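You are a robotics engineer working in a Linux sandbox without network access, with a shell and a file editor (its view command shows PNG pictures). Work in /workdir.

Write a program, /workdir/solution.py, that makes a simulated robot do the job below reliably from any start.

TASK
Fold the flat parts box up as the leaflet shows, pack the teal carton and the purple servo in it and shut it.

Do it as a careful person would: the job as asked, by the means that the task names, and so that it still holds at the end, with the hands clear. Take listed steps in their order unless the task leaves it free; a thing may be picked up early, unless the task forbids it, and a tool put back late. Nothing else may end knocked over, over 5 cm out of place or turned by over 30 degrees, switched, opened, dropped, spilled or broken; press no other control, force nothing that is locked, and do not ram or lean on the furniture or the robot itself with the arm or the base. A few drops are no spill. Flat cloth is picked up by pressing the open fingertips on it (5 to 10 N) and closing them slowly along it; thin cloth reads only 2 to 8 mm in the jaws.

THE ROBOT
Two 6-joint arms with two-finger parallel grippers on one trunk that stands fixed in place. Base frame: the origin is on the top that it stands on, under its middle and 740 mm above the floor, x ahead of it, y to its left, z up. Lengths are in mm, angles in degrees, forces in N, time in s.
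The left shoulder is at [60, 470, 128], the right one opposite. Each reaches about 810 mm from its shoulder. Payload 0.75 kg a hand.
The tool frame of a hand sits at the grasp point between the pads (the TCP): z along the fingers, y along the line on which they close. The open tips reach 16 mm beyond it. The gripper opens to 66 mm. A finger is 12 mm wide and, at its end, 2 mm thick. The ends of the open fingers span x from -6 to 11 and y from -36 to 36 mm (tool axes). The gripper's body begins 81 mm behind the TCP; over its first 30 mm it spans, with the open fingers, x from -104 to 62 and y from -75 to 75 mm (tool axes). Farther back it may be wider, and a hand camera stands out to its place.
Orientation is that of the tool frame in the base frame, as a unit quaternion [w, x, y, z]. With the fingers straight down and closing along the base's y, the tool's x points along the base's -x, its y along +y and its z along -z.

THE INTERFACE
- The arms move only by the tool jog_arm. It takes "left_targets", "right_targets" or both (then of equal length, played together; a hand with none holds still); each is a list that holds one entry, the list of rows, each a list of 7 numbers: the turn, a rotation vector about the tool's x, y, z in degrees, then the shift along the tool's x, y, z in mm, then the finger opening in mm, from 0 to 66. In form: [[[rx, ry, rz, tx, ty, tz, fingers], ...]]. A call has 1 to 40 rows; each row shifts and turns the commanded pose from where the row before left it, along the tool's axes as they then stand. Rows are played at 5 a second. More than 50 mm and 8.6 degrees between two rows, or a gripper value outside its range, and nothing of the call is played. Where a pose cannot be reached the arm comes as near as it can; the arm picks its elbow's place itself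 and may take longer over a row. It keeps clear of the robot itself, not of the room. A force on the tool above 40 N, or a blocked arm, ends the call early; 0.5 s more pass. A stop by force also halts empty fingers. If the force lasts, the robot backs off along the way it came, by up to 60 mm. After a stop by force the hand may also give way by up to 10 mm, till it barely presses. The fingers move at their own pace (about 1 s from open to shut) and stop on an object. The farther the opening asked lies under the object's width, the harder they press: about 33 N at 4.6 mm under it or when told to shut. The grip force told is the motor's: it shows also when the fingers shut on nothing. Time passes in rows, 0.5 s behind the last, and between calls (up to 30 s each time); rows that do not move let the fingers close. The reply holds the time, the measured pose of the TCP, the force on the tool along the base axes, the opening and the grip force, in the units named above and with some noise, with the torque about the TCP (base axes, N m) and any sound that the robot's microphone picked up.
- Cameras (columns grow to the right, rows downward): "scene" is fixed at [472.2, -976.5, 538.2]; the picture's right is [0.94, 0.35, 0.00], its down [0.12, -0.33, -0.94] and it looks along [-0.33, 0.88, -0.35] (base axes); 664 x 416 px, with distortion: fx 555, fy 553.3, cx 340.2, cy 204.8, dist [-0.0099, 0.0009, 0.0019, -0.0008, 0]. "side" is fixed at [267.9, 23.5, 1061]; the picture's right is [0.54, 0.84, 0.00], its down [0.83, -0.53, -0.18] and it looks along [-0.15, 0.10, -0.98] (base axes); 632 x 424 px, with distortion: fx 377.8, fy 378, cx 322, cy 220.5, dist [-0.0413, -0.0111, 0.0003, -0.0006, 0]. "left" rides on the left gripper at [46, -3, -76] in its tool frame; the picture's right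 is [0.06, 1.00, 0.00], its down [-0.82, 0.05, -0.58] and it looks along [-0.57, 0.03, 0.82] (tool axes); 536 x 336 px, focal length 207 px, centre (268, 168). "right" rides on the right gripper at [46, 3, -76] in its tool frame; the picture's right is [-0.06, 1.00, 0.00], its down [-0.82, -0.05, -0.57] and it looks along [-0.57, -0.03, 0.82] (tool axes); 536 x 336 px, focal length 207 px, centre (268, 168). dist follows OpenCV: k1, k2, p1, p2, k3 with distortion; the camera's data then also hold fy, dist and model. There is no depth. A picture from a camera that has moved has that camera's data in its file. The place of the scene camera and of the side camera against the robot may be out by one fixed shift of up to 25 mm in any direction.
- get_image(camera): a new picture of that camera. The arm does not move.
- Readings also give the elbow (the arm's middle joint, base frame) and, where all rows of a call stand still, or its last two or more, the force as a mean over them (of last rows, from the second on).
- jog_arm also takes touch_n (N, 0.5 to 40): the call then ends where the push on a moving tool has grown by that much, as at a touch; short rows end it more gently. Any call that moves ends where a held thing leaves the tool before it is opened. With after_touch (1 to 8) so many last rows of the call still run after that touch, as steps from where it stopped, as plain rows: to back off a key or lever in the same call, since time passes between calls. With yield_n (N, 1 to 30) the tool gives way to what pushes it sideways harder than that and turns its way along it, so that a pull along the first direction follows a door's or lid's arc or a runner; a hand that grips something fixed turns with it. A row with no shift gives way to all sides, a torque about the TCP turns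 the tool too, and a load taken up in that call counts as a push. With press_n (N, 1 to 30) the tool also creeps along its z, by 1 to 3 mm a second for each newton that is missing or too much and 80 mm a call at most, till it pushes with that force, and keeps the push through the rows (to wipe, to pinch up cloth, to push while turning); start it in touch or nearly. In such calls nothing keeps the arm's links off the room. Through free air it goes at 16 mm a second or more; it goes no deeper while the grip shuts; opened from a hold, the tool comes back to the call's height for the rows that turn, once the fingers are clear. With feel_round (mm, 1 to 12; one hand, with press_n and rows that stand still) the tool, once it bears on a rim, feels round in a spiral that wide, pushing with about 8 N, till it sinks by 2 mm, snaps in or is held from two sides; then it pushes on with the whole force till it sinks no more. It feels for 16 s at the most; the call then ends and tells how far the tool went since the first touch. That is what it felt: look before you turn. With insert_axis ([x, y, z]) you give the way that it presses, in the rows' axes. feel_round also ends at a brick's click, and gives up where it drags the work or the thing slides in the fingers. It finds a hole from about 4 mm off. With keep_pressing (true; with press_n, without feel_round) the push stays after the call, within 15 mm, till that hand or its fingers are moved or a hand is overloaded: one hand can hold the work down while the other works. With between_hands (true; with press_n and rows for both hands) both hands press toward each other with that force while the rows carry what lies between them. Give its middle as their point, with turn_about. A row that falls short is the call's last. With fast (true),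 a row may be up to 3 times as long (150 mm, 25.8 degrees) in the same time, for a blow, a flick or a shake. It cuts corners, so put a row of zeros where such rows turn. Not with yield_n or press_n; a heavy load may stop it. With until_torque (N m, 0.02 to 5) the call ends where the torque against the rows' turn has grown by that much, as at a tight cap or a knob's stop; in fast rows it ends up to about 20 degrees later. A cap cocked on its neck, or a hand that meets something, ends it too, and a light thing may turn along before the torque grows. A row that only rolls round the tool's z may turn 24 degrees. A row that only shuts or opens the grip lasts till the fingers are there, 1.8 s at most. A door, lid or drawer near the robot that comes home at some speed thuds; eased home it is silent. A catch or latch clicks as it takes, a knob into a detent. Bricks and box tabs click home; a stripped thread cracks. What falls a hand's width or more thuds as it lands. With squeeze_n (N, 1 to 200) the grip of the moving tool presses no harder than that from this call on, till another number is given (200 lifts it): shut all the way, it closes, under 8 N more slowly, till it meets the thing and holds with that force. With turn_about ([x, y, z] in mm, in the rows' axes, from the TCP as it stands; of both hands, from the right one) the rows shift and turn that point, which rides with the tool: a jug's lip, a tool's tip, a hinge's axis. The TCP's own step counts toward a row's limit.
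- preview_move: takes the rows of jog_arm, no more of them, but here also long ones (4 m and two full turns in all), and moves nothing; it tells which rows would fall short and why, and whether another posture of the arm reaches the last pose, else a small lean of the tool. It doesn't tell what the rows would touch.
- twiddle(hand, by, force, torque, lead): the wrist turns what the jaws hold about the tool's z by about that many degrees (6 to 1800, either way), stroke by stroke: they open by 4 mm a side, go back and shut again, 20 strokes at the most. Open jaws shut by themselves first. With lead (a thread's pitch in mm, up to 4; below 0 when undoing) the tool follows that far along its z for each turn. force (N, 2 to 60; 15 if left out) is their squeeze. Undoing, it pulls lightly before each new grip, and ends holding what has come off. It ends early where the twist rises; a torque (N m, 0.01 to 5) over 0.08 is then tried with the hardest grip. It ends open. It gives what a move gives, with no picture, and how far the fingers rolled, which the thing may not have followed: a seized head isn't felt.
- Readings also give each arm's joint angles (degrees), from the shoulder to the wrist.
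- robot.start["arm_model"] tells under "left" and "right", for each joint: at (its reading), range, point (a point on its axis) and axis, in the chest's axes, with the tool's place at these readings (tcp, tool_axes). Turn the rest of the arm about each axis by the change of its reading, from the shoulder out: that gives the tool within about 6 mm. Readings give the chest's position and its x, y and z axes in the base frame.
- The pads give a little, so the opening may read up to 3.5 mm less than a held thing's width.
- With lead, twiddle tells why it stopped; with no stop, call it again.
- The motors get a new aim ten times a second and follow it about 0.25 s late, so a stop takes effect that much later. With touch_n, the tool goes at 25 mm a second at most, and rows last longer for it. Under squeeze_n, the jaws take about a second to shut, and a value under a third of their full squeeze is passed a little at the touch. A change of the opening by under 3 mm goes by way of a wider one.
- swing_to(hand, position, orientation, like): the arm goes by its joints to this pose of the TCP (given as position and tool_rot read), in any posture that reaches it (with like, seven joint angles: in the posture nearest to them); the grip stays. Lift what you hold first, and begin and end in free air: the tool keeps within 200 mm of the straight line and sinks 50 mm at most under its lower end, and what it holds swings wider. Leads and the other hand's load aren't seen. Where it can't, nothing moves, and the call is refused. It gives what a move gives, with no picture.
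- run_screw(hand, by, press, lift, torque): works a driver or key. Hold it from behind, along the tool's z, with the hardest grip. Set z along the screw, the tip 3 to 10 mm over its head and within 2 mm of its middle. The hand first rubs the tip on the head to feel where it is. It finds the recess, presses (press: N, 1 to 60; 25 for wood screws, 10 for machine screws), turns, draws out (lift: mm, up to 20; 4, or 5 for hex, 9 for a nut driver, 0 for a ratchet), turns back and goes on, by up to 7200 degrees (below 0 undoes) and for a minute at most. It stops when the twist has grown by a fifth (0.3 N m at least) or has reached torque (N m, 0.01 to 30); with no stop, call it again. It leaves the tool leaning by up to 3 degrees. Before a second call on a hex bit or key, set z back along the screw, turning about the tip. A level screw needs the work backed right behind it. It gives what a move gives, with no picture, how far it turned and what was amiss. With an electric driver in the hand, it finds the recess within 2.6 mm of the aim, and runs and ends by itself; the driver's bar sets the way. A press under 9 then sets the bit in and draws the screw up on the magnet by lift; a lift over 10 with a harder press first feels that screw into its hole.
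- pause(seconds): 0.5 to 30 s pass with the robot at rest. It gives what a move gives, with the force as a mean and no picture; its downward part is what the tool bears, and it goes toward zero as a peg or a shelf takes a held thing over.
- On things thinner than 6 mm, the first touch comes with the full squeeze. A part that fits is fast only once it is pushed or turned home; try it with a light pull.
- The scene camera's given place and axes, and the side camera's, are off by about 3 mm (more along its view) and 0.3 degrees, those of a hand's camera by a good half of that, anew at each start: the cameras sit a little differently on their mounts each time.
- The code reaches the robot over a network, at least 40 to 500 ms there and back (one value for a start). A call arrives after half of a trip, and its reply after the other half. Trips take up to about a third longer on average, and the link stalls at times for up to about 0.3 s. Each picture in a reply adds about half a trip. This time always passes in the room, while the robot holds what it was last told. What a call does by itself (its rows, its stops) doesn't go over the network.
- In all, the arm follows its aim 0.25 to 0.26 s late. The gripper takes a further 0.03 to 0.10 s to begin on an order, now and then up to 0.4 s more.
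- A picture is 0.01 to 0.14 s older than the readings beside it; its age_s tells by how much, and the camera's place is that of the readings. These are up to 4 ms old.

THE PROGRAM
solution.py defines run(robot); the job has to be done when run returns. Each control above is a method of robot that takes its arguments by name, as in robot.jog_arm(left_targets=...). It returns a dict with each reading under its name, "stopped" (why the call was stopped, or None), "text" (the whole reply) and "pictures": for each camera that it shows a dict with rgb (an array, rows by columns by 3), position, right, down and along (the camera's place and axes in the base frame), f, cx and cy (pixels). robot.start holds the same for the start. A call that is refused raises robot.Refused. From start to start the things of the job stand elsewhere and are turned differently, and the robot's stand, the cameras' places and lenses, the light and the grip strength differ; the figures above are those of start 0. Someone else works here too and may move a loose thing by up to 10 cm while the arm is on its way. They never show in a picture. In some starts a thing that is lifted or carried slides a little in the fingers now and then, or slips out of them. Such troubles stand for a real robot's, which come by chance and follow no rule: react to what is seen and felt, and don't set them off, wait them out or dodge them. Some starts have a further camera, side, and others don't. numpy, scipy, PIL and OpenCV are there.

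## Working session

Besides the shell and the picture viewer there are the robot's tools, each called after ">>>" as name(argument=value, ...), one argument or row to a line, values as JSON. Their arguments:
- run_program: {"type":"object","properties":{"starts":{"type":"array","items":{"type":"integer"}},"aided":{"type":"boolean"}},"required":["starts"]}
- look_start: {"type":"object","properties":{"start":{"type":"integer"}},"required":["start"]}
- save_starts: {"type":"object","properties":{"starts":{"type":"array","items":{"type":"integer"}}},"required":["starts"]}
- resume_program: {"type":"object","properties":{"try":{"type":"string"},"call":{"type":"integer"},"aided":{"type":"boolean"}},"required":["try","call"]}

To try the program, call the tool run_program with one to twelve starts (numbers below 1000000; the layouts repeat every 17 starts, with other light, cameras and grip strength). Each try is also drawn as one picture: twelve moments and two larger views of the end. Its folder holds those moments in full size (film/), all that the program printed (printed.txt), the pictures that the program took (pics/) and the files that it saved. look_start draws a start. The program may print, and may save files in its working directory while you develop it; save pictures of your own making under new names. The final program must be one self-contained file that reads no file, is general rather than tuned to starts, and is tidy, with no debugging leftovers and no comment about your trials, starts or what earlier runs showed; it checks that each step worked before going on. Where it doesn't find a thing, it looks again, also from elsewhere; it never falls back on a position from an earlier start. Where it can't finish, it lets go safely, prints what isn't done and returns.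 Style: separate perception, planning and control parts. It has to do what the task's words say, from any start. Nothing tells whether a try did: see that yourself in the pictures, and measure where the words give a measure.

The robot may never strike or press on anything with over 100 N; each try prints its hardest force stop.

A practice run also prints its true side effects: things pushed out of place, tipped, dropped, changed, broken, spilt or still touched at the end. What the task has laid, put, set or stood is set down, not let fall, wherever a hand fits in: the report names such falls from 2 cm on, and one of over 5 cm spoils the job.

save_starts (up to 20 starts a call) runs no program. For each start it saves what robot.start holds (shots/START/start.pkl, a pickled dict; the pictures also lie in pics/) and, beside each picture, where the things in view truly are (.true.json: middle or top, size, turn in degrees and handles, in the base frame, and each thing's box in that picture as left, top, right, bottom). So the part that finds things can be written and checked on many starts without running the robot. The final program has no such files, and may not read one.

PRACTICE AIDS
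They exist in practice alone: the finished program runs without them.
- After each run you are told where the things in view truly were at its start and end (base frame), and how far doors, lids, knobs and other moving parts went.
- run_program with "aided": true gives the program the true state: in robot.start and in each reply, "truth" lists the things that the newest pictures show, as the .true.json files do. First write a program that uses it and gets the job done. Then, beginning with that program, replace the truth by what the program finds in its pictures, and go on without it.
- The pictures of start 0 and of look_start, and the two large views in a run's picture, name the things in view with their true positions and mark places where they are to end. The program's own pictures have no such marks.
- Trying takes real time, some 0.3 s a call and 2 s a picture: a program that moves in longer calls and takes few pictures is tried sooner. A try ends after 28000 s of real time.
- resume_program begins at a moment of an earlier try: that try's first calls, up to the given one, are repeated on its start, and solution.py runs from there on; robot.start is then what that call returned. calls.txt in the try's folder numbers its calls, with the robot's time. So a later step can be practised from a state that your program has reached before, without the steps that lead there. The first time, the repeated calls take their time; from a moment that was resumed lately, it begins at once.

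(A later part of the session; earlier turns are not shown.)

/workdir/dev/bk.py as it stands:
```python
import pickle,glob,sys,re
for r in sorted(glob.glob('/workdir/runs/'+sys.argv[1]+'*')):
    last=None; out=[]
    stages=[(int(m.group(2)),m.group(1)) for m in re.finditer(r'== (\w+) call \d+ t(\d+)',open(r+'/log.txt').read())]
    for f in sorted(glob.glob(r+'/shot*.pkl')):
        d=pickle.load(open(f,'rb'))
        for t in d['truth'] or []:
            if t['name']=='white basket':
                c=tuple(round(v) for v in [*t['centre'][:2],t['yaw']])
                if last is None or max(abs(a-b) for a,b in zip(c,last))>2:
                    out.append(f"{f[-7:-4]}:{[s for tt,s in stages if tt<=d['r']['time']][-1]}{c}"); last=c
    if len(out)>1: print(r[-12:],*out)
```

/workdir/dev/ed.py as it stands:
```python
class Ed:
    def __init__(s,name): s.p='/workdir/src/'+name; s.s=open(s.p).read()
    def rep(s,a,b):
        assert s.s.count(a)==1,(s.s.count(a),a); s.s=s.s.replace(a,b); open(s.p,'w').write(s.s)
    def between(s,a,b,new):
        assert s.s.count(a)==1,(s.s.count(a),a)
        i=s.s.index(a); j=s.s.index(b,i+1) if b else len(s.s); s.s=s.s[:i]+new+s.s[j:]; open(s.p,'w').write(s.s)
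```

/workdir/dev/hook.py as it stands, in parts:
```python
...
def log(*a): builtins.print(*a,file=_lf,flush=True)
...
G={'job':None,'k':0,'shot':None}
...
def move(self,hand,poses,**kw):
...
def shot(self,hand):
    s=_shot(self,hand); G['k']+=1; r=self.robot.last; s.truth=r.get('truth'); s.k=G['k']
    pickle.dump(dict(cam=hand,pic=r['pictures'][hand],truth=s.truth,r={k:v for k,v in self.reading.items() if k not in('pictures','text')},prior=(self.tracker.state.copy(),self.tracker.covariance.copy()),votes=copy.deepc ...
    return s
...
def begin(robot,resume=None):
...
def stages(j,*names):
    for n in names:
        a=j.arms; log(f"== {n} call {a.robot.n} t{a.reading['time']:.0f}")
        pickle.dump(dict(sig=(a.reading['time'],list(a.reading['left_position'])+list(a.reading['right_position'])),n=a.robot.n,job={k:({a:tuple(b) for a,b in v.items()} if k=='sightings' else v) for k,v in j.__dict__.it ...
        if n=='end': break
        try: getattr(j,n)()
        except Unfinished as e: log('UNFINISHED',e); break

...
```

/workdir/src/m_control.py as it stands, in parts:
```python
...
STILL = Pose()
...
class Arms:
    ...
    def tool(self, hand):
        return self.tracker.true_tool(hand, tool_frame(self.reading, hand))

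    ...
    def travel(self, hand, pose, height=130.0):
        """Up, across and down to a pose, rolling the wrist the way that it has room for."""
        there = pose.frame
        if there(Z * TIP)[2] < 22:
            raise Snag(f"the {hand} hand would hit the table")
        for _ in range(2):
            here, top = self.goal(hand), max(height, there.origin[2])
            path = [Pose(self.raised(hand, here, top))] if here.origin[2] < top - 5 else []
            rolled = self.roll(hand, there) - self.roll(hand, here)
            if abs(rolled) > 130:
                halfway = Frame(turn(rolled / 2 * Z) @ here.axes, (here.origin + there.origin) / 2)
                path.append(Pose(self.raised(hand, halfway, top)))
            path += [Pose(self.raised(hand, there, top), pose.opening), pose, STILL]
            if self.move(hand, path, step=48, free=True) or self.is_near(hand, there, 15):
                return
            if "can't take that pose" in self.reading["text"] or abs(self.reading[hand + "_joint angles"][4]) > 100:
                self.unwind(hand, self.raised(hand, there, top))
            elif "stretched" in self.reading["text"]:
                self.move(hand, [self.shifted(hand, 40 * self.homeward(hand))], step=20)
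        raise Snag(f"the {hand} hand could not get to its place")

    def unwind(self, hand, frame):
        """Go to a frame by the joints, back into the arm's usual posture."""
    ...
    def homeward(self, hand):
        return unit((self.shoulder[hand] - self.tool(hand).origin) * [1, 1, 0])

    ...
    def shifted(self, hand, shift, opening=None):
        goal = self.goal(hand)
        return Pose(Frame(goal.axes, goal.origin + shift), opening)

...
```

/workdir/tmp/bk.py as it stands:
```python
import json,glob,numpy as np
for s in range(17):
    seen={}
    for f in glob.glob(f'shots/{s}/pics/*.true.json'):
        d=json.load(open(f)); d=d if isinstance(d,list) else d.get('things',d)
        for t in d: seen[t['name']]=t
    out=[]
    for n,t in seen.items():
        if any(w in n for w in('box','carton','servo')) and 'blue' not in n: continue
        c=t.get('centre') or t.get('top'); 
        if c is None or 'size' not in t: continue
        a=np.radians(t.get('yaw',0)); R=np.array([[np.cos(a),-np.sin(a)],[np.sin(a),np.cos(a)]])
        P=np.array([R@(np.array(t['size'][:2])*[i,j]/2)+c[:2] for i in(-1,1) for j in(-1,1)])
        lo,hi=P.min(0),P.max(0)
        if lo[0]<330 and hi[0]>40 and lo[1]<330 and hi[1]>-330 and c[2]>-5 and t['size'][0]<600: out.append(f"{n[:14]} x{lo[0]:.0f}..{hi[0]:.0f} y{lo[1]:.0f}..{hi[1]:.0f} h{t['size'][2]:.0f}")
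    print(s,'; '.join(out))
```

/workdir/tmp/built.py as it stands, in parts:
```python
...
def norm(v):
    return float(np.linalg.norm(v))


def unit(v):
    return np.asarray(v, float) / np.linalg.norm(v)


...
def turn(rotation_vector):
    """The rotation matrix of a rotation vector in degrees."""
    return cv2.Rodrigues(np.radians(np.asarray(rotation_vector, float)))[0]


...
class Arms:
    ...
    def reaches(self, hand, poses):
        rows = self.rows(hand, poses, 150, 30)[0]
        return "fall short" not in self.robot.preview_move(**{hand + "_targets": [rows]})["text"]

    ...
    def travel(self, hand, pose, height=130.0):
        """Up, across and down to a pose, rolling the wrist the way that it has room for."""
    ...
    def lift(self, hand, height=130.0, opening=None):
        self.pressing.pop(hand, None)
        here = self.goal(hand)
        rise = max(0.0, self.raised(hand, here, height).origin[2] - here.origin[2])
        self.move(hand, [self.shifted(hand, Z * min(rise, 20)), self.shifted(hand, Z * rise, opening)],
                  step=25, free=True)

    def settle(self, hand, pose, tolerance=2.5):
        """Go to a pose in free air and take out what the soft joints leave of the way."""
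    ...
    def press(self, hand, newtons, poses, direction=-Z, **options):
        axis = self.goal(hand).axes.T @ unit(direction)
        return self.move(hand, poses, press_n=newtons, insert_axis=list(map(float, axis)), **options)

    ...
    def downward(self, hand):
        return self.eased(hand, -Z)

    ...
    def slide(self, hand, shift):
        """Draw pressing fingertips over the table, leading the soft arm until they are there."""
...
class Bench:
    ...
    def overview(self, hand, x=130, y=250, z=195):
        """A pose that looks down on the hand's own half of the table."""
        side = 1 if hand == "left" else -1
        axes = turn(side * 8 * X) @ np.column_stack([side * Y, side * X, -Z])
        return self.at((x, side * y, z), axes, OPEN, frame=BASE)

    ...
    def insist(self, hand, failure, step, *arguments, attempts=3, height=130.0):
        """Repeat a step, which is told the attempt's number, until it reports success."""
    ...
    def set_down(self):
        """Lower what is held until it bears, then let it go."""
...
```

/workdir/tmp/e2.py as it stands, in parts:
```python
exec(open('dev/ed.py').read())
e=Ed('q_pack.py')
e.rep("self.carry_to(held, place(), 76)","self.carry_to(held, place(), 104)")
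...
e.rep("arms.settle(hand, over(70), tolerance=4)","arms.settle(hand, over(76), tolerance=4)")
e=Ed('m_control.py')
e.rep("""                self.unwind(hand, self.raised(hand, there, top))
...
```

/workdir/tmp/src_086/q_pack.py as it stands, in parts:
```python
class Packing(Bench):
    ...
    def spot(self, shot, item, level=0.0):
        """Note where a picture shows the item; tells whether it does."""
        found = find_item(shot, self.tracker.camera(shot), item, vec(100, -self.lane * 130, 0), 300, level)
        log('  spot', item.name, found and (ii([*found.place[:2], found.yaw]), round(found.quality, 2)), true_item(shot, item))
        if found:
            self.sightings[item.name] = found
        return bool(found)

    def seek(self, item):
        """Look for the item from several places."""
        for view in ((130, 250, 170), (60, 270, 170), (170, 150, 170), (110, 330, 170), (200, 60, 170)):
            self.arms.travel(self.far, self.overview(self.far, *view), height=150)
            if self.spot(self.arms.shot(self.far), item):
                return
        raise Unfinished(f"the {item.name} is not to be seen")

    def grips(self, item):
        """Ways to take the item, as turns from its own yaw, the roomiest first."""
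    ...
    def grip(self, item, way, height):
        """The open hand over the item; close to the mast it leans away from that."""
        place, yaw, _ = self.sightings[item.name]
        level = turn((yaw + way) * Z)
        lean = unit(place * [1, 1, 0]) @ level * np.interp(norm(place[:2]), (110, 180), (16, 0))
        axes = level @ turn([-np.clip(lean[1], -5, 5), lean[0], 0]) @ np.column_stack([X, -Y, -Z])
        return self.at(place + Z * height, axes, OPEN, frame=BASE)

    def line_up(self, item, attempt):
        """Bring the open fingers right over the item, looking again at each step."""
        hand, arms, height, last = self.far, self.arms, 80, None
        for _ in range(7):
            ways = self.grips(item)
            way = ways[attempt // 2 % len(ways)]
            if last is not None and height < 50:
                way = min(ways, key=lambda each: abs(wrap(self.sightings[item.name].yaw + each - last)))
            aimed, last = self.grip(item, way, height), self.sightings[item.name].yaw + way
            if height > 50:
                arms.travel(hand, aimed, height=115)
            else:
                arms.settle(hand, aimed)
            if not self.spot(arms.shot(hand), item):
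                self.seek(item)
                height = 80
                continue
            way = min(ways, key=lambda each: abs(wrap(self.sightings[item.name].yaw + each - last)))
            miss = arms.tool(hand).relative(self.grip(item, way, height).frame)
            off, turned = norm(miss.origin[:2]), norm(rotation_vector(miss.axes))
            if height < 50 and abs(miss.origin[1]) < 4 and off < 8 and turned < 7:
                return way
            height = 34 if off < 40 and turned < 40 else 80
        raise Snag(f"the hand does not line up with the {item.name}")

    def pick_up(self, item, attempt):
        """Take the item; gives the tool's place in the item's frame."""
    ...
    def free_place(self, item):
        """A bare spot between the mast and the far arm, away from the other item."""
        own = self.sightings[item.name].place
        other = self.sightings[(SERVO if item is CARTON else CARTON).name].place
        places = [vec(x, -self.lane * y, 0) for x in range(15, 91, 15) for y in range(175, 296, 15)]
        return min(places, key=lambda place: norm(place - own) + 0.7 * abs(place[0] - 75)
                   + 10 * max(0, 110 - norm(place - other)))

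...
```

```bash
cd /workdir; dev/O 087; python3 dev/bk.py 087
```

```text
087_start121 t0 t7 t46 t249 t289 t358 t407 t424 t481 t532 t583 t700 t763 t817 t844 t946 t968
087_start122 t0 t7 t47 t466 t508 t599 t652 t671 t733 t789 t842 t974
  SNAG the left hand could not get to its place
  SNAG the left hand could not get to its place
  SNAG the left hand was held up on its way
  SNAG the left hand was held up on its way
  SNAG the left hand could not get to its place
  SNAG the left hand could not get to its place
UNFINISHED the teal carton is not packed: the left hand could not get to its place
087_start123 t0 t7 t16 t190 t231 t299 t344 t361 t407 t456 t504 t616 t676 t727 t752 t781 t801
087_start124 t0 t7 t18 t221 t259 t324 t366 t382 t430 t478 t524 t634 t696 t745 t767 t795 t814
087_start125 t0 t7 t38 t278 t314 t383 t425 t440 t483 t530 t575 t684 t738 t784 t807 t835 t854
087_start126 t0 t7 t36 t282 t318 t384 t425 t440 t481 t526 t573 t736 t808 t856 t879 t905 t923
  SNAG the purple servo slipped out of the fingers
087_start128 t0 t8 t56 t345 t390 t474 t527 t548 t611 t665 t718 t878 t950 t1008 t1038 t1073 t1097
087_start130 t0 t7 t38 t284 t320 t386 t429 t445 t485 t530 t578 t762 t818 t866 t891 t918 t937
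087_start128 001:survey(325, 215, -90) 067:pack(325, 220, -91)
087_start130 001:survey(275, 215, -90) 051:tip_tray(277, 221, -91) 052:raise_back_wall(278, 226, -92) 066:fold_wings(279, 230, -93) 089:shut_lid(276, 233, -89)
```

```bash
cd /workdir && W=120 N=12 dev/C 087_start122 clear_work; W=210 dev/C 087_start122 pack | sed 's/left hand out of reach, approached as far as the arm can//; s/lag([-0-9 ]*)//' | head -24;  W=120 N=24 dev/C 087_start126 pack; dev/K 087_start121 shut_lid | cut -c1-100
```

```text
# 087_start122
== clear_work_place call 4 t7
 spot teal carton ('(149 102 -39)', 0.79) ['(143 92 8 -37 0)']
 spot teal carton ('(149 103 -39)', 0.8) ['(143 92 8 -37 0)']
 spot teal carton ('(149 101 -39)', 0.83) ['(143 92 8 -37 0)']
 touch 2
 set down (92 282 3) (-0 -2 -6)
 spot teal carton ('(94 292 -90)', 0.78) ['(87 279 8 -89 0)']
== fold_sides call 23 t47
 slid (-6 13) rest (0 -2) lead (-10 -5 -2) (5 8 9)
 holds left 7 (1 -3 12)
 holds left 7 (3 -3 13)
 slid (60 -22) rest (-2 0) lead (-8 -7 -1) (9 7 11)
# 087_start122
== pack call 523 t974
 spot teal carton ('(93 282 -87)', 0.8) ['(87 279 8 -89 0)']
 spot teal carton None ['(65 363 8 -84 0)']
 spot teal carton None ['(65 363 8 -84 0)']
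 spot teal carton ('(72 375 96)', 0.29) ['(65 363 8 -84 0)']
#533 line_up1258 F (90 -399 93)  F(-2 3 4) g66 q(80 -51 152 1 82 -7) : row 4 (row 4: the arm would meet the robot's body; s
 spot teal carton ('(58 399 -36)', 0.57) ['(65 363 8 -84 0)']
#535 line_up1258 F (94 -406 98)  F(-1 6 2) g66 q(82 -55 152 1 85 15) : row 5 (row 5: the arm would meet the robot's body; s
#536 line_up1258 F (94 -406 98)  F(-3 6 3) g66 q(82 -55 152 1 85 15) : row 1 (row 1: the arm would meet the robot's body; s
 SNAG the left hand could not get to its place
 L82l 35/68 (166 -17 180) T(162 -25 179) w-~88
 spot teal carton None ['(65 363 8 -84 0)']
 spot teal carton None ['(65 363 8 -84 0)']
 spot teal carton None ['(65 363 8 -84 0)']
 spot teal carton None ['(65 363 8 -84 0)']
 spot teal carton ('(67 374 96)', 0.88) ['(65 363 8 -84 0)']
#548 line_up1258 F (100 -392 91)  F(-1 3 4) g66 q(84 -52 152 0 80 -3) : row 3 (row 3: the arm would meet the robot's body; s
 spot teal carton ('(58 397 -26)', 0.59) ['(65 363 8 -84 0)']
#550 line_up1258 F (104 -400 99)  F(0 2 1) g66 q(85 -56 152 1 84 25) : row 6 (row 6: the arm would meet the robot's body; s
#551 line_up1258 F (104 -400 99)  F(0 1 2) g66 q(85 -56 152 1 84 25) : row 1 (row 1: the arm would meet the robot's body; s
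 SNAG the left hand could not get to its place
 L88l 36/69 (168 -18 180) T(162 -25 179)
 spot teal carton None ['(65 363 8 -84 0)']
# 087_start126
== pack call 492 t736
 spot teal carton ('(77 180 -88)', 0.79) ['(74 182 8 -88 0)']
 spot teal carton ('(76 179 -88)', 0.83) ['(74 182 8 -88 0)']
 touch 2
 set down (133 -11 5) (1 -9 10)
 spot teal carton ('(134 -10 0)', 0.8) ['(136 -13 11 -1 0)']
 spot purple servo ('(159 245 -10)', 0.66) ['(157 245 10 -11 0)']
 spot purple servo ('(158 243 -12)', 0.73) ['(157 245 10 -11 0)']
 touch 6
 !522 stopped in row 8 (left hand): the held thing left the tool; 
#522 carry_to1308 F (-5 -201 70) lag(0 0 0) F(-2 9 -0) g0 q(71 0 118 -3 65 62) stopped in row 8 (left hand): the held th
 SNAG the purple servo slipped out of the fingers
 spot purple servo None ['(158 253 10 -32 0)']
 spot purple servo ('(161 249 -32)', 0.51) ['(158 253 10 -32 0)']
 spot purple servo ('(159 251 -33)', 0.63) ['(158 253 10 -32 0)']
 spot purple servo ('(159 250 -33)', 0.71) ['(158 253 10 -32 0)']
 touch 7
 set down (217 -13 10) (1 -4 8)
 spot purple servo ('(217 -14 2)', 0.59) ['(215 -11 13 4 0)']
== bend_flap call 546 t808
 L81l 101/212 (173 -21 181) T(172 -23 -179) flap=-0/5 w-=94/98
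 >back_u2068 t821 back=41 lid=45 flap=-0 w-=94 w+=94 (-1 147 46) F(5 7 -1) g44/0 lean(-0 51) T(172 -22 2 -179 0)
 >twist_2103 t830 back=42 lid=45 flap=-0 w-=94 w+=94 (1 151 212) F(4 -17 -4) g66/0 lean(-4 -38) T(173 -22 2 -179 0)
 >twist_2106 t833 back=40 lid=49 flap=38 w-=94 w+=94 (0 134 198) F(-5 20 4) g2/33 lean(-4 -37) T(173 -22 2 -180 0)
# 087_start121
 pr52 b88 l95 f85 (-3 -47 77) F(1 -7 32) g36/1 L-27) T(162 10 1 178 0)
 C72l (167 -6 179) T(159 18 178) b88/88 l94/92 f86/88
 sh65 b88 l94 f86 (-5 -121 173) F(-4 9 1) g66/0 L-39) T(159 18 2 178 0)
```

```bash
cd /workdir && sed -n '/== fold_sides/,/== fold_back/p' runs/087_start122/log.txt | sed 's/  */ /g; s/front=0 top=0 inner=-\?0//' | grep -v holds | cut -c1-110 | head -60; dev/K 087_start121 tuck_flap 22| cut -c1-100
```

```text
== fold_sides call 23 t47
 slid (-6 13) rest (0 -2) lead (-10 -5 -2) (5 8 9)
 slid (60 -22) rest (-2 0) lead (-8 -7 -1) (9 7 11)
 squared (130 -182 164) T(134 -183 163)
 slid (48 -16) rest (-1 1) lead (-9 -0 -3) (8 4 6)
 squared (138 -184 169) T(137 -183 165)
 slid (36 -10) rest (-3 -1) lead (3 -3 -4) (-6 -2 10)
 squared (144 -186 171) T(139 -184 166)
 slid (36 -9) rest (-2 -0) lead (4 -3 -4) (-8 -2 8)
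 squared (151 -185 170) T(141 -184 167)
 slid (32 -7) rest (-2 -1) lead (4 -3 -4) (-6 -3 4)
 squared (157 -184 173) T(146 -183 169)
 slid (22 -4) rest (3 -1) lead (-4 -5 -2) (5 7 -1)
 squared (164 -182 176) T(152 -181 172)
 slid (-19 -6) rest (26 0) lead (5 3 -3) (-4 8 9)
 L23r LOST -2/55 (119 -188 176) T(143 -193 175)
 picked 30
 L26r 25/57 (142 -201 174) T(133 -200 172) tilt1 s-=12/12
 L27r 28/70 (139 -204 172) T(129 -203 169) tilt2 s-=50/50[10]
 swung (46 155) (4 -3 22)
 >fold_s1505 t274 s-=161 s+=0 e--=-76 e+-=1 front=0 top=-0 inner=-0 (-38 -34 26) F(-4 2 22) g25/0 lean(-25 17)
 L28r 30/72 (138 -205 171) T(127 -204 168) s-=96/98[1] e--=-45/-25 e-+=-45/-25
 L29r 21/42 (135 -203 170) T(127 -204 168) s-=96/97[11] e--=-45/-25 e-+=-45/-25
 L30r 42/88 (134 -204 170) T(127 -204 168) e--=-45/-44[7] e-+=-45/-43[1]
 L31r 57/138 (136 -191 168) T(129 -189 167) e-+=-45/-48[3]
 L32l 56/118 (133 -189 168) T(129 -189 167) e-+=-45/-46[4]
 L33r 71/168 (131 -190 168) T(129 -191 167) e-+=-45/-46[11]
 slid (38 -11) rest (-2 -2) lead (3 -4 -3) (-8 -2 13)
 squared (139 -190 171) T(133 -191 168)
 !207 stopped in row 2 (right hand): the force on the tool passed 
#210 press_towards934 N (-27 116 5) lag(-0 -0 0) F(-1 3 3) g66 q(71 -18 153 -7 46 -2) 
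 !211 stopped in row 2 (right hand): the force on the tool passed 
#214 press_towards934 N (-28 115 6) lag(-0 -0 0) F(-0 2 4) g66 q(71 -18 153 -7 47 -3) 
 slid (28 -7) rest (2 3) lead (-0 -0 -0) (-0 -2 4)
 squared (146 -190 175) T(139 -191 171)
 slid (18 -4) rest (4 1) lead (5 -4 -4) (-8 -9 30)
 squared (151 -190 177) T(144 -191 173)
 picked 27
 L40r 29/59 (165 -193 178) T(159 -196 176) tilt1 s+=10/10
 L41r 26/53 (164 -196 178) T(159 -196 177) s+=56/58[7]
 swung (51 151) (-6 -6 19)
 >fold_s1505 t444 s-=95 s+=150 e--=-44 e+-=-38  (36 -31 32) F(6 6 19) g26/0 lean(26 16) T(159 -196 2 177 0)
 L42r 32/68 (163 -196 178) T(159 -196 177) s+=91/90[4] e+-=-26/-25 e++=-26/-25
 L43r 27/55 (163 -195 178) T(159 -196 177) s+=91/90[21]
 L44r 43/92 (162 -195 178) T(159 -196 177) e+-=-26/-25[6] e++=-26/-25[2]
== fold_back_ears call 275 t466
# 087_start121
 pu16 b89 l70 f66 (0 -56 104) F(-3 13 2) g50/0 L-12) T(164 0 2 178 0)
 pu18 b87 l74 f106 (-1 -46 93) F(-3 7 0) g35/2 L-43) T(164 -1 2 178 0)
 pu20 b86 l79 f101 (-0 -50 84) F(1 1 5) g36/2 L-50) T(164 -1 2 178 0)
 pu22 b84 l89 f88 (1 -66 76) F(3 -9 4) g48/0 L-2) T(164 9 2 178 0)
 C67l (163 9 179) T(162 18 177) b83/89 l60/53 f65/66
 pu16 b86 l72 f64 (1 -56 105) F(-3 12 -0) g51/1 L-11) T(162 17 2 177 0)
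 pu18 b86 l76 f78 (0 -46 94) F(-4 8 -1) g33/0 L-45) T(162 0 2 177 0)
 pu20 b87 l81 f71 (-1 -50 84) F(3 -7 12) g33/0 L-53) T(162 -1 2 177 0)
 pu22 b88 l87 f44 (-0 -67 74) F(3 -9 0) g48/0 L-2) T(163 -1 2 177 0)
 C69l (165 0 178) T(163 1 177) b85/89 l68/63 f52/47
 pu16 b86 l73 f52 (0 -61 110) F(-3 14 -0) g55/0 L0) T(163 1 2 177 0)
 pu18 b86 l75 f113 (-1 -45 97) F(-5 6 1) g32/2 L-48) T(163 -1 2 177 0)
 pu20 b87 l81 f108 (-2 -50 81) F(1 -1 7) g32/1 L-56) T(162 -1 2 178 0)
 pu22 b88 l88 f91 (2 -67 74) F(4 -9 -0) g48/0 L-2) T(160 17 2 178 0)
 C71l (172 -20 178) T(160 17 178) b88/90 l88/86 f91/95
 pr52 b88 l95 f85 (-3 -47 77) F(1 -7 32) g36/1 L-27) T(162 10 1 178 0)
 C72l (167 -6 179) T(159 18 178) b88/88 l94/92 f86/88
 sh65 b88 l94 f86 (-5 -121 173) F(-4 9 1) g66/0 L-39) T(159 18 2 178 0)
```

```bash
cd /workdir && cat > tmp/e1.py <<'E'
exec(open('dev/ed.py').read())
e=Ed('q_pack.py')
e.rep('''    def line_up(self, item, attempt):''','''    def is_cramped(self, item):
        """Whether the item lies too close to the far arm's foot for a grip."""
        return norm((self.sightings[item.name].place - self.arms.shoulder[self.far])[:2]) < 178

    def draw_item(self, item, goal):
        """Pull the item towards a place under the fingertips, leaning away from the arm's foot."""
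        hand, arms = self.far, self.arms

        def over(height, opening):
            place = self.sightings[item.name].place
            home = unit((arms.shoulder[hand] - place) * [1, 1, 0])
            axes = turn(25 * np.cross(home, Z)) @ np.column_stack([home, np.cross(home, Z), -Z])
            return self.at(place + Z * (item.height + height), axes, opening, frame=BASE)

        for height in (95, 55):
            arms.travel(hand, over(height, OPEN), height=70)
            self.spot(arms.shot(hand), item)
        arms.move(hand, [over(50, 10)] + [STILL] * 4)
        arms.settle(hand, over(14, 10), tolerance=4)
        arms.press(hand, 6, [STILL] * 6, arms.downward(hand))
        sighting = self.sightings[item.name]
        moved = arms.slide(hand, unit(goal - sighting.place) * min(norm(goal - sighting.place), 125))
        self.sightings[item.name] = sighting._replace(place=sighting.place + moved)
        arms.lift(hand, 90, OPEN)

    def line_up(self, item, attempt):''')
e.rep('''        for _ in range(7):
            ways = self.grips(item)
''','''        for _ in range(7):
            if self.is_cramped(item):
                self.draw_item(item, vec(80, -self.lane * 235, 0))
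                height = 80
            ways = self.grips(item)
''')
e.rep("for y in range(175, 296, 15)]","for y in range(175, 281, 15)]")
e.rep("(110, 330, 170), (200, 60, 170)):","(120, 320, 170), (200, 60, 170)):")
E
python3 tmp/e1.py; cat > solution.py <<'E'
exec(open('/workdir/dev/hook.py').read())
def run(robot):
    G['maxfails']=30; G['quiet']=1
    j=begin(robot)
    stages(j,'survey')
    item=max((CARTON,SERVO),key=lambda i:abs(j.sightings[i.name].place[1]))
    p=j.sightings[item.name].place
    try:
        j.draw_item(item,vec(np.clip(p[0],30,80),-j.lane*368,0))
        j.arms.travel(j.far,j.overview(j.far))
        j.seek(item)
        def go(attempt):
            if attempt: j.seek(item)
            held=j.pick_up(item,attempt); j.set_down(); return True
        j.insist(j.far,'x',go)
    except Unfinished as e: log('UNF',e)
E
```

```text
(no output)
```

>>> run_program(
  starts=[113,120],
  aided=true,
)

```text
start 113: the program ran to its end; ended at 30 s after 20 calls; force stops 0; side effects: driver pack is still touched; picture: runs/088_start113/film.png
truly, at the start (base frame, mm): flat parts box middle [43.0, -183.0, 2.0], turned 154.0 degrees; teal carton middle [48.0, 259.0, 8.0], turned -149.0 degrees; flat parts box inside top [42.0, -184.0, 3.0], turned 154.0 degrees; purple servo middle [77.0, 79.0, 10.0], turned 63.0 degrees; box leaflet middle [411.0, -232.0, 133.0], turned -102.0 degrees; flat parts box left back ear middle [104.0, -332.0, 2.0], turned to 0.0 degrees (shut 90.0, open 0.0); red t-shirt middle [287.0, 197.0, 40.0]; white basket middle [275.0, 215.0, 30.0], turned -90.0 degrees; flat parts box left side middle [151.0, -236.0, 2.0], turned to -0.0 degrees (shut 90.0, open 0.0); folded blue t-shirt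 middle [270.0, -728.0, 31.0], turned -89.0 degrees; flat parts box left lid wing middle [44.0, -428.0, 2.0], turned to 0.0 degrees (shut 90.0, open 0.0); folded blue t-shirt middle [278.0, -723.0, 10.0], turned -91.0 degrees; teal t-shirt middle [508.0, -737.0, 40.0]; flat parts box left front ear middle [199.0, -139.0, 2.0], turned to -0.0 degrees (shut 90.0, open 0.0)
truly, at the end (base frame, mm): flat parts box middle [43.0, -183.0, 2.0], turned 154.0 degrees; teal carton middle [80.0, 349.0, 8.0], turned -148.0 degrees; flat parts box inside top [42.0, -184.0, 3.0], turned 154.0 degrees; purple servo middle [77.0, 79.0, 10.0], turned 63.0 degrees; flat parts box left side middle [151.0, -236.0, 2.0], turned to -0.0 degrees (shut 90.0, open 0.0); flat parts box left back ear middle [104.0, -332.0, 2.0], turned to 0.0 degrees (shut 90.0, open 0.0); flat parts box left front ear middle [199.0, -139.0, 2.0], turned to -0.0 degrees (shut 90.0, open 0.0); flat parts box back wall middle [-6.0, -282.0, 2.0], turned to -0.0 degrees (shut 90.0, open 0.0); white basket middle [275.0, 215.0, 30.0], turned -90.0 degrees; flat parts box front wall middle [92.0, -83.0, 2.0], turned to -0.0 degrees (shut 90.0, open 0.0); red t-shirt middle [287.0, 197.0, 40.0]; flat parts box wall top middle [106.0, -54.0, 2.0], turned to -0.0 degrees (shut 90.0, open 0.0); flat parts box left lid wing middle [44.0, -428.0, 2.0], turned to 0.0 degrees (shut 90.0, open 0.0); box leaflet middle [411.0, -232.0, 133.0], turned -102.0 degrees; flat parts box lid middle [-52.0, -377.0, 2.0], turned to -0.0 degrees (shut 90.0, open 0.0); flat parts box inner wall middle [120.0, -26.0, 2.0], turned to -0.0 degrees (shut 90.0, open 0.0)
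truly, parts that move: flat parts box left back ear turns from 90 (shut) to 0 (open) degrees: 0 at the start, 0 to 0 on the way, 0 at the end; flat parts box left side turns from 90 (shut) to 0 (open) degrees: -0 at the start, -0 to -0 on the way, -0 at the end; flat parts box left lid wing turns from 90 (shut) to 0 (open) degrees: 0 at the start, 0 to 0 on the way, 0 at the end; flat parts box left front ear turns from 90 (shut) to 0 (open) degrees: -0 at the start, -0 to -0 on the way, -0 at the end; flat parts box back wall turns from 90 (shut) to 0 (open) degrees: -0 at the start, -0 to -0 on the way, -0 at the end; flat parts box front wall turns from 90 (shut) to 0 (open) degrees: -0 at the start, -0 to -0 on the way, -0 at the end; flat parts box wall top turns from 90 (shut) to 0 (open) degrees: -0 at the start, -0 to -0 on the way, -0 at the end; flat parts box lid turns from 90 (shut) to 0 (open) degrees: -0 at the start, -0 to -0 on the way, -0 at the end

start 120: the program ran to its end; ended at 567 s after 441 calls; force stops 0; side effects: none; picture: runs/088_start120/film.png
truly, at the start (base frame, mm): flat parts box middle [151.0, -194.0, 2.0], turned 153.0 degrees; teal carton middle [103.0, 222.0, 8.0], turned -6.0 degrees; flat parts box inside top [150.0, -195.0, 3.0], turned 153.0 degrees; purple servo middle [7.0, 257.0, 10.0], turned 93.0 degrees; box leaflet middle [451.0, -183.0, 133.0], turned -107.0 degrees; flat parts box inner wall middle [231.0, -38.0, 2.0], turned to -0.0 degrees (shut 90.0, open 0.0); flat parts box left front ear middle [307.0, -153.0, 2.0], turned to -0.0 degrees (shut 90.0, open 0.0); flat parts box left side middle [258.0, -249.0, 2.0], turned to 0.0 degrees (shut 90.0, open 0.0); flat parts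 box wall top middle [216.0, -66.0, 2.0], turned to -0.0 degrees (shut 90.0, open 0.0); red t-shirt middle [337.0, 297.0, 40.0]; flat parts box front wall middle [201.0, -95.0, 2.0], turned to -0.0 degrees (shut 90.0, open 0.0); white basket middle [325.0, 315.0, 30.0], turned -90.0 degrees; flat parts box left back ear middle [209.0, -344.0, 2.0], turned to 0.0 degrees (shut 90.0, open 0.0); flat parts box right front ear middle [93.0, -43.0, 2.0], turned to -0.0 degrees (shut 90.0, open 0.0); flat parts box back wall middle [100.0, -292.0, 2.0], turned to -0.0 degrees (shut 90.0, open 0.0); flat parts box right side middle [43.0, -138.0, 2.0], turned to -0.0 degrees (shut 90.0, open 0.0)
truly, at the end (base frame, mm): flat parts box middle [151.0, -194.0, 2.0], turned 153.0 degrees; teal carton middle [100.0, 204.0, 8.0], turned -3.0 degrees; flat parts box inside top [150.0, -195.0, 3.0], turned 153.0 degrees; purple servo middle [-2.0, 361.0, 10.0], turned 92.0 degrees; flat parts box back wall middle [100.0, -292.0, 2.0], turned to -0.0 degrees (shut 90.0, open 0.0); flat parts box left back ear middle [209.0, -344.0, 2.0], turned to 0.0 degrees (shut 90.0, open 0.0); flat parts box left side middle [258.0, -249.0, 2.0], turned to 0.0 degrees (shut 90.0, open 0.0); flat parts box right back ear middle [-6.0, -234.0, 2.0], turned to 0.0 degrees (shut 90.0, open 0.0); flat parts box right side middle [43.0, -138.0, 2.0], turned to -0.0 degrees (shut 90.0, open 0.0); flat parts box lid middle [52.0, -386.0, 2.0], turned to 0.0 degrees (shut 90.0, open 0.0); flat parts box front wall middle [201.0, -95.0, 2.0], turned to -0.0 degrees (shut 90.0, open 0.0); red t-shirt middle [337.0, 297.0, 40.0]; white basket middle [325.0, 315.0, 30.0], turned -90.0 degrees; flat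 parts box left lid wing middle [148.0, -439.0, 2.0], turned to 0.0 degrees (shut 90.0, open 0.0); flat parts box left front ear middle [307.0, -153.0, 2.0], turned to -0.0 degrees (shut 90.0, open 0.0); flat parts box wall top middle [216.0, -66.0, 2.0], turned to -0.0 degrees (shut 90.0, open 0.0)
truly, parts that move: flat parts box inner wall turns from 90 (shut) to 0 (open) degrees: -0 at the start, -0 to -0 on the way, -0 at the end; flat parts box left front ear turns from 90 (shut) to 0 (open) degrees: -0 at the start, -0 to -0 on the way, -0 at the end; flat parts box left side turns from 90 (shut) to 0 (open) degrees: 0 at the start, 0 to 0 on the way, 0 at the end; flat parts box wall top turns from 90 (shut) to 0 (open) degrees: -0 at the start, -0 to -0 on the way, -0 at the end; flat parts box front wall turns from 90 (shut) to 0 (open) degrees: -0 at the start, -0 to -0 on the way, -0 at the end; flat parts box left back ear turns from 90 (shut) to 0 (open) degrees: 0 at the start, 0 to 0 on the way, 0 at the end; flat parts box right front ear turns from 90 (shut) to 0 (open) degrees: -0 at the start, -0 to -0 on the way, -0 at the end; flat parts box back wall turns from 90 (shut) to 0 (open) degrees: -0 at the start, -0 to -0 on the way, -0 at the end
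```

```bash
cd /workdir && W=210 dev/C 088 | sed 's/left hand out of reach, approached as far as the arm can//; s/lag([-0-9 ]*)//' | head -60
```

```text
# 088_start113
== survey call 0 t0
 survey [('left', '(181 53 -29)', '(-2 212)'), ('right', '(45 -172 151)', '(85 211)')]
 spot teal carton ('(78 274 32)', 0.72) ['(48 259 8 -149 0)']
 spot purple servo None ['(77 79 10 63 0)']
 spot purple servo ('(92 91 261)', 0.47) ['(77 79 10 63 0)']
 spot teal carton ('(73 267 28)', 0.71) ['(48 259 8 -149 0)']
 spot teal carton ('(69 265 28)', 0.72) ['(48 259 8 -149 0)']
#12 press_towards934 F (222 -478 19)  F(-4 9 5) g10 q(84 -11 148 -2 68 -2) : row 11 (row 11: the arm would meet the robot's body;
#13 press_towards934 F (223 -479 19)  F(-5 9 4) g10 q(84 -11 148 -2 68 -2) : row 1 (row 1: the arm would meet the robot's body; s
#14 press_towards934 F (223 -480 19)  F(-5 9 4) g10 q(84 -11 148 -2 68 -2) : row 1 (row 1: the arm would meet the robot's body; s
#15 press_towards934 F (223 -480 19)  F(-4 10 4) g10 q(84 -11 148 -2 68 -2) : row 1 (row 1: the arm would meet the robot's body; s
#16 press_towards934 F (223 -480 19)  F(-3 8 5) g10 q(84 -11 148 -2 68 -2) : row 1 (row 1: the arm would meet the robot's body; s
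 slid (9 103) rest (1 13) lead (0 0 0) (-1 -8 5)
#17 press_towards934 F (223 -480 19)  F(-4 8 9) g10 q(84 -11 148 -2 68 -2) : row 1 (row 1: the arm would meet the robot's body; s
#18 lift866 F (223 -480 19)  F(-4 8 9) g10 q(84 -11 148 -2 68 -2) : row 1 (row 1: the arm would meet the robot's body; s
#19 run10 F (225 -479 20)  F(2 6 20) g65 q(85 -12 148 -2 68 -1) : row 1 (row 1: the arm would meet the robot's body; s
#20 run10 F (225 -480 20)  F(1 7 19) g65 q(85 -12 148 -2 68 -1) : row 1 (row 1: the arm would meet the robot's body; s
UNF the left hand could not get to its place
# 088_start120
== survey call 0 t0
 survey [('left', '(274 46 -29)', '(1 211)'), ('right', '(141 -185 152)', '(57 182)')]
 spot teal carton ('(106 215 -8)', 0.6) ['(103 222 8 -6 0)']
 spot purple servo ('(17 253 92)', 0.44) ['(7 257 10 93 0)']
 spot purple servo ('(13 249 90)', 0.52) ['(7 257 10 93 0)']
 spot purple servo ('(12 249 90)', 0.55) ['(7 257 10 93 0)']
#12 press_towards934 F (349 -423 20)  F(-3 7 5) g10 q(104 -10 147 -0 68 2) : row 12 (row 12: the arm would meet the robot's body;
#13 press_towards934 F (349 -423 20)  F(-3 8 5) g10 q(104 -10 147 -0 68 2) : row 1 (row 1: the arm would meet the robot's body; s
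#14 press_towards934 F (349 -423 20)  F(-4 7 5) g10 q(104 -10 147 -0 68 2) : row 1 (row 1: the arm would meet the robot's body; s
#15 press_towards934 F (349 -423 20)  F(-4 7 5) g10 q(104 -10 147 -0 68 2) : row 1 (row 1: the arm would meet the robot's body; s
#16 press_towards934 F (349 -423 20)  F(-2 8 5) g10 q(104 -10 147 -0 68 2) : row 1 (row 1: the arm would meet the robot's body; s
 slid (18 119) rest (0 17) lead (0 0 0) (-2 -8 5)
#18 lift866 F (349 -423 20)  F(-3 6 12) g10 q(104 -10 147 -0 68 2) : row 1 (row 1: the arm would meet the robot's body; s
#19 run10 F (349 -423 20)  F(-4 4 13) g66 q(104 -11 147 -0 68 1) : row 1 (row 1: the arm would meet the robot's body; s
 spot purple servo None ['(-2 361 10 92 0)']
 spot purple servo None ['(-2 361 10 92 0)']
 spot purple servo None ['(-2 361 10 92 0)']
 spot purple servo ('(8 358 90)', 0.49) ['(-2 361 10 92 0)']
 spot purple servo ('(1 355 90)', 0.57) ['(-2 361 10 92 0)']
 spot purple servo ('(-0 355 88)', 0.59) ['(-2 361 10 92 0)']
 slid (69 -104) rest (-0 3) lead (-5 -0 -4) (2 -2 7)
 spot purple servo None ['(-2 361 10 92 0)']
 spot purple servo None ['(-2 361 10 92 0)']
 spot purple servo None ['(-2 361 10 92 0)']
 spot purple servo None ['(-2 361 10 92 0)']
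 spot purple servo ('(8 358 92)', 0.49) ['(-2 361 10 92 0)']
 spot purple servo ('(1 355 90)', 0.57) ['(-2 361 10 92 0)']
 spot purple servo ('(-0 355 88)', 0.59) ['(-2 361 10 92 0)']
 slid (69 -104) rest (-3 1) lead (-5 -4 -5) (3 10 14)
 spot purple servo None ['(-2 361 10 92 0)']
 spot purple servo None ['(-2 361 10 92 0)']
 spot purple servo None ['(-2 361 10 92 0)']
 spot purple servo None ['(-2 361 10 92 0)']
 spot purple servo ('(7 358 90)', 0.49) ['(-2 361 10 92 0)']
 spot purple servo ('(1 355 90)', 0.58) ['(-2 361 10 92 0)']
 spot purple servo ('(-0 355 90)', 0.59) ['(-2 361 10 92 0)']
 slid (70 -104) rest (-2 -1) lead (-3 -5 -5) (2 10 14)
 spot purple servo None ['(-2 361 10 92 0)']
 spot purple servo None ['(-2 361 10 92 0)']
 spot purple servo None ['(-2 361 10 92 0)']
```

```bash
cd /workdir && cat > solution.py <<'E'
exec(open('/workdir/dev/hook.py').read())
def run(robot):
    G['maxfails']=30; G['quiet']=1
    j=begin(robot); a=j.arms; hand='left'
    log(robot.start['arm_model']['left']['range'])
    a.travel(hand,j.overview(hand))
    for az in(-90,-50):
      away=turn(az*Z)@X; home=-away
      for lean in(0,15,25,35,45):
        for roll in ((0,90,180) if lean<20 else (0,)):
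          out=[]
          for r in(90,100,110,120,130,145,160,175,190,205,220,240):
            axes = turn(lean * np.cross(home, Z)) @ turn(roll*Z)@np.column_stack([home, np.cross(home, Z), -Z])
            p=a.shoulder[hand]*[1,1,0]+away*r
            if a.reaches(hand,[j.at(p+Z*z,axes,OPEN if lean<20 else 10,frame=BASE) for z in(80,4 if lean<20 else 14)]): out.append(r)
          log(az,lean,roll,out)
E
```

```text
(no output)
```

>>> run_program(
  starts=[5],
  aided=true,
)

```text
start 5: the program ran to its end; ended at 53 s after 217 calls; force stops 0; side effects: none; picture: runs/089_start5/film.png
truly, at the start (base frame, mm): flat parts box middle [15.0, 208.0, 2.0], turned 12.0 degrees; teal carton middle [134.0, -162.0, 8.0], turned 127.0 degrees; flat parts box inside top [15.0, 209.0, 3.0], turned 12.0 degrees; purple servo middle [20.0, -163.0, 10.0], turned 43.0 degrees; flat parts box right front ear middle [155.0, 128.0, 2.0], turned to -0.0 degrees (shut 90.0, open 0.0); flat parts box inner wall middle [52.0, 36.0, 2.0], turned to -0.0 degrees (shut 90.0, open 0.0); flat parts box wall top middle [45.0, 68.0, 2.0], turned to -0.0 degrees (shut 90.0, open 0.0); flat parts box front wall middle [38.0, 99.0, 2.0], turned to -0.0 degrees (shut 90.0, open 0.0); flat parts box right side middle [133.0, 233.0, 2.0], turned to -0.0 degrees (shut 90.0, open 0.0); flat parts box right back ear middle [110.0, 338.0, 2.0], turned to 0.0 degrees (shut 90.0, open 0.0); flat parts box left front ear middle [-80.0, 77.0, 2.0], turned to -0.0 degrees (shut 90.0, open 0.0)
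truly, at the end (base frame, mm): flat parts box middle [15.0, 208.0, 2.0], turned 12.0 degrees; teal carton middle [134.0, -162.0, 8.0], turned 127.0 degrees; flat parts box inside top [15.0, 209.0, 3.0], turned 12.0 degrees; purple servo middle [20.0, -163.0, 10.0], turned 43.0 degrees; flat parts box right side middle [133.0, 233.0, 2.0], turned to -0.0 degrees (shut 90.0, open 0.0); flat parts box right back ear middle [110.0, 338.0, 2.0], turned to 0.0 degrees (shut 90.0, open 0.0); flat parts box right front ear middle [155.0, 128.0, 2.0], turned to -0.0 degrees (shut 90.0, open 0.0); flat parts box back wall middle [-8.0, 316.0, 2.0], turned to -0.0 degrees (shut 90.0, open 0.0); flat parts box front wall middle [38.0, 99.0, 2.0], turned to -0.0 degrees (shut 90.0, open 0.0); flat parts box wall top middle [45.0, 68.0, 2.0], turned to -0.0 degrees (shut 90.0, open 0.0); flat parts box inner wall middle [52.0, 36.0, 2.0], turned to -0.0 degrees (shut 90.0, open 0.0); flat parts box left side middle [-103.0, 182.0, 2.0], turned to 0.0 degrees (shut 90.0, open 0.0); flat parts box lid middle [-30.0, 419.0, 2.0], turned to 0.0 degrees (shut 90.0, open 0.0); flat parts box left back ear middle [-125.0, 288.0, 2.0], turned to 0.0 degrees (shut 90.0, open 0.0); flat parts box left front ear middle [-80.0, 77.0, 2.0], turned to -0.0 degrees (shut 90.0, open 0.0); flat parts box left lid wing middle [-138.0, 399.0, 2.0], turned to 0.0 degrees (shut 90.0, open 0.0)
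truly, parts that move: flat parts box right front ear turns from 90 (shut) to 0 (open) degrees: -0 at the start, -0 to -0 on the way, -0 at the end; flat parts box inner wall turns from 90 (shut) to 0 (open) degrees: -0 at the start, -0 to -0 on the way, -0 at the end; flat parts box wall top turns from 90 (shut) to 0 (open) degrees: -0 at the start, -0 to -0 on the way, -0 at the end; flat parts box front wall turns from 90 (shut) to 0 (open) degrees: -0 at the start, -0 to -0 on the way, -0 at the end; flat parts box right side turns from 90 (shut) to 0 (open) degrees: -0 at the start, -0 to -0 on the way, -0 at the end; flat parts box right back ear turns from 90 (shut) to 0 (open) degrees: 0 at the start, 0 to 0 on the way, 0 at the end; flat parts box left front ear turns from 90 (shut) to 0 (open) degrees: -0 at the start, -0 to -0 on the way, -0 at the end; flat parts box back wall turns from 90 (shut) to 0 (open) degrees: -0 at the start, -0 to -0 on the way, -0 at the end
```

```bash
cd /workdir && cat runs/089*/log.txt
```

```text
[[-175.0, 175.0], [-104.0, 70.0], [0.0, 0.0], [2.0, 178.0], [-175.0, 175.0], [-105.0, 126.0], [-175.0, 175.0]]
-90 0 0 [145, 160, 175, 190, 205, 220, 240]
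-90 0 90 [175, 190, 205, 220, 240]
-90 0 180 []
-90 15 0 [120, 130, 145, 160, 175, 190, 205, 220, 240]
-90 15 90 [160, 175, 190, 205, 220, 240]
-90 15 180 []
-90 25 0 [120, 130, 145, 160, 175, 190, 205, 220, 240]
-90 35 0 [120, 130, 145, 160, 175, 190, 205, 220, 240]
-90 45 0 [120, 130, 145, 160, 175, 190, 205, 220, 240]
-50 0 0 [145, 160, 175, 190, 205, 220, 240]
-50 0 90 [175, 190, 205, 220, 240]
-50 0 180 []
-50 15 0 [120, 130, 145, 160, 175, 190, 205, 220, 240]
-50 15 90 [160, 175, 190, 205, 220, 240]
-50 15 180 []
-50 25 0 [120, 130, 145, 160, 175, 190, 205, 220, 240]
-50 35 0 [120, 130, 145, 160, 175, 190, 205, 220, 240]
-50 45 0 [120, 130, 145, 160, 175, 190, 205, 220, 240]
```

```bash
cd /workdir && cat > tmp/e1.py <<'E'
exec(open('dev/ed.py').read())
e=Ed('q_pack.py')
e.rep('''            home = unit((arms.shoulder[hand] - place) * [1, 1, 0])
''','''            to_foot = (arms.shoulder[hand] - place) * [1, 1, 0]
            home = unit(to_foot)
            place = place - home * max(0.0, 130 - norm(to_foot))
''')
e.rep('''        arms.settle(hand, over(14, 10), tolerance=4)
        arms.press(hand, 6, [STILL] * 6, arms.downward(hand))
''','''        arms.settle(hand, over(10, 10), tolerance=4)
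        arms.press(hand, 6, [STILL] * 8)
''')
e=Ed('m_control.py')
e.rep('''40 * self.homeward(hand))], step=20)
''','''40 * self.homeward(hand))], step=20)
            elif norm((self.tool(hand).origin - self.shoulder[hand])[:2]) < 170:
                self.move(hand, [self.shifted(hand, 15 * Z - 30 * self.homeward(hand))])
''')
E
python3 tmp/e1.py; cat > solution.py <<'E'
exec(open('/workdir/dev/hook.py').read())
def run(robot):
    G['maxfails']=8; G['quiet']=1
    j=begin(robot)
    stages(j,'survey')
    item=max((CARTON,SERVO),key=lambda i:abs(j.sightings[i.name].place[1]))
    p=j.sightings[item.name].place
    try:
        j.draw_item(item,vec(np.clip(p[0],30,80),-j.lane*362,0))
        G['fails']=0
        j.arms.travel(j.far,j.overview(j.far))
        j.seek(item)
        held=j.pick_up(item,0); j.set_down()
    except Unfinished as e: log('UNF',e)
E
```

```text
(no output)
```

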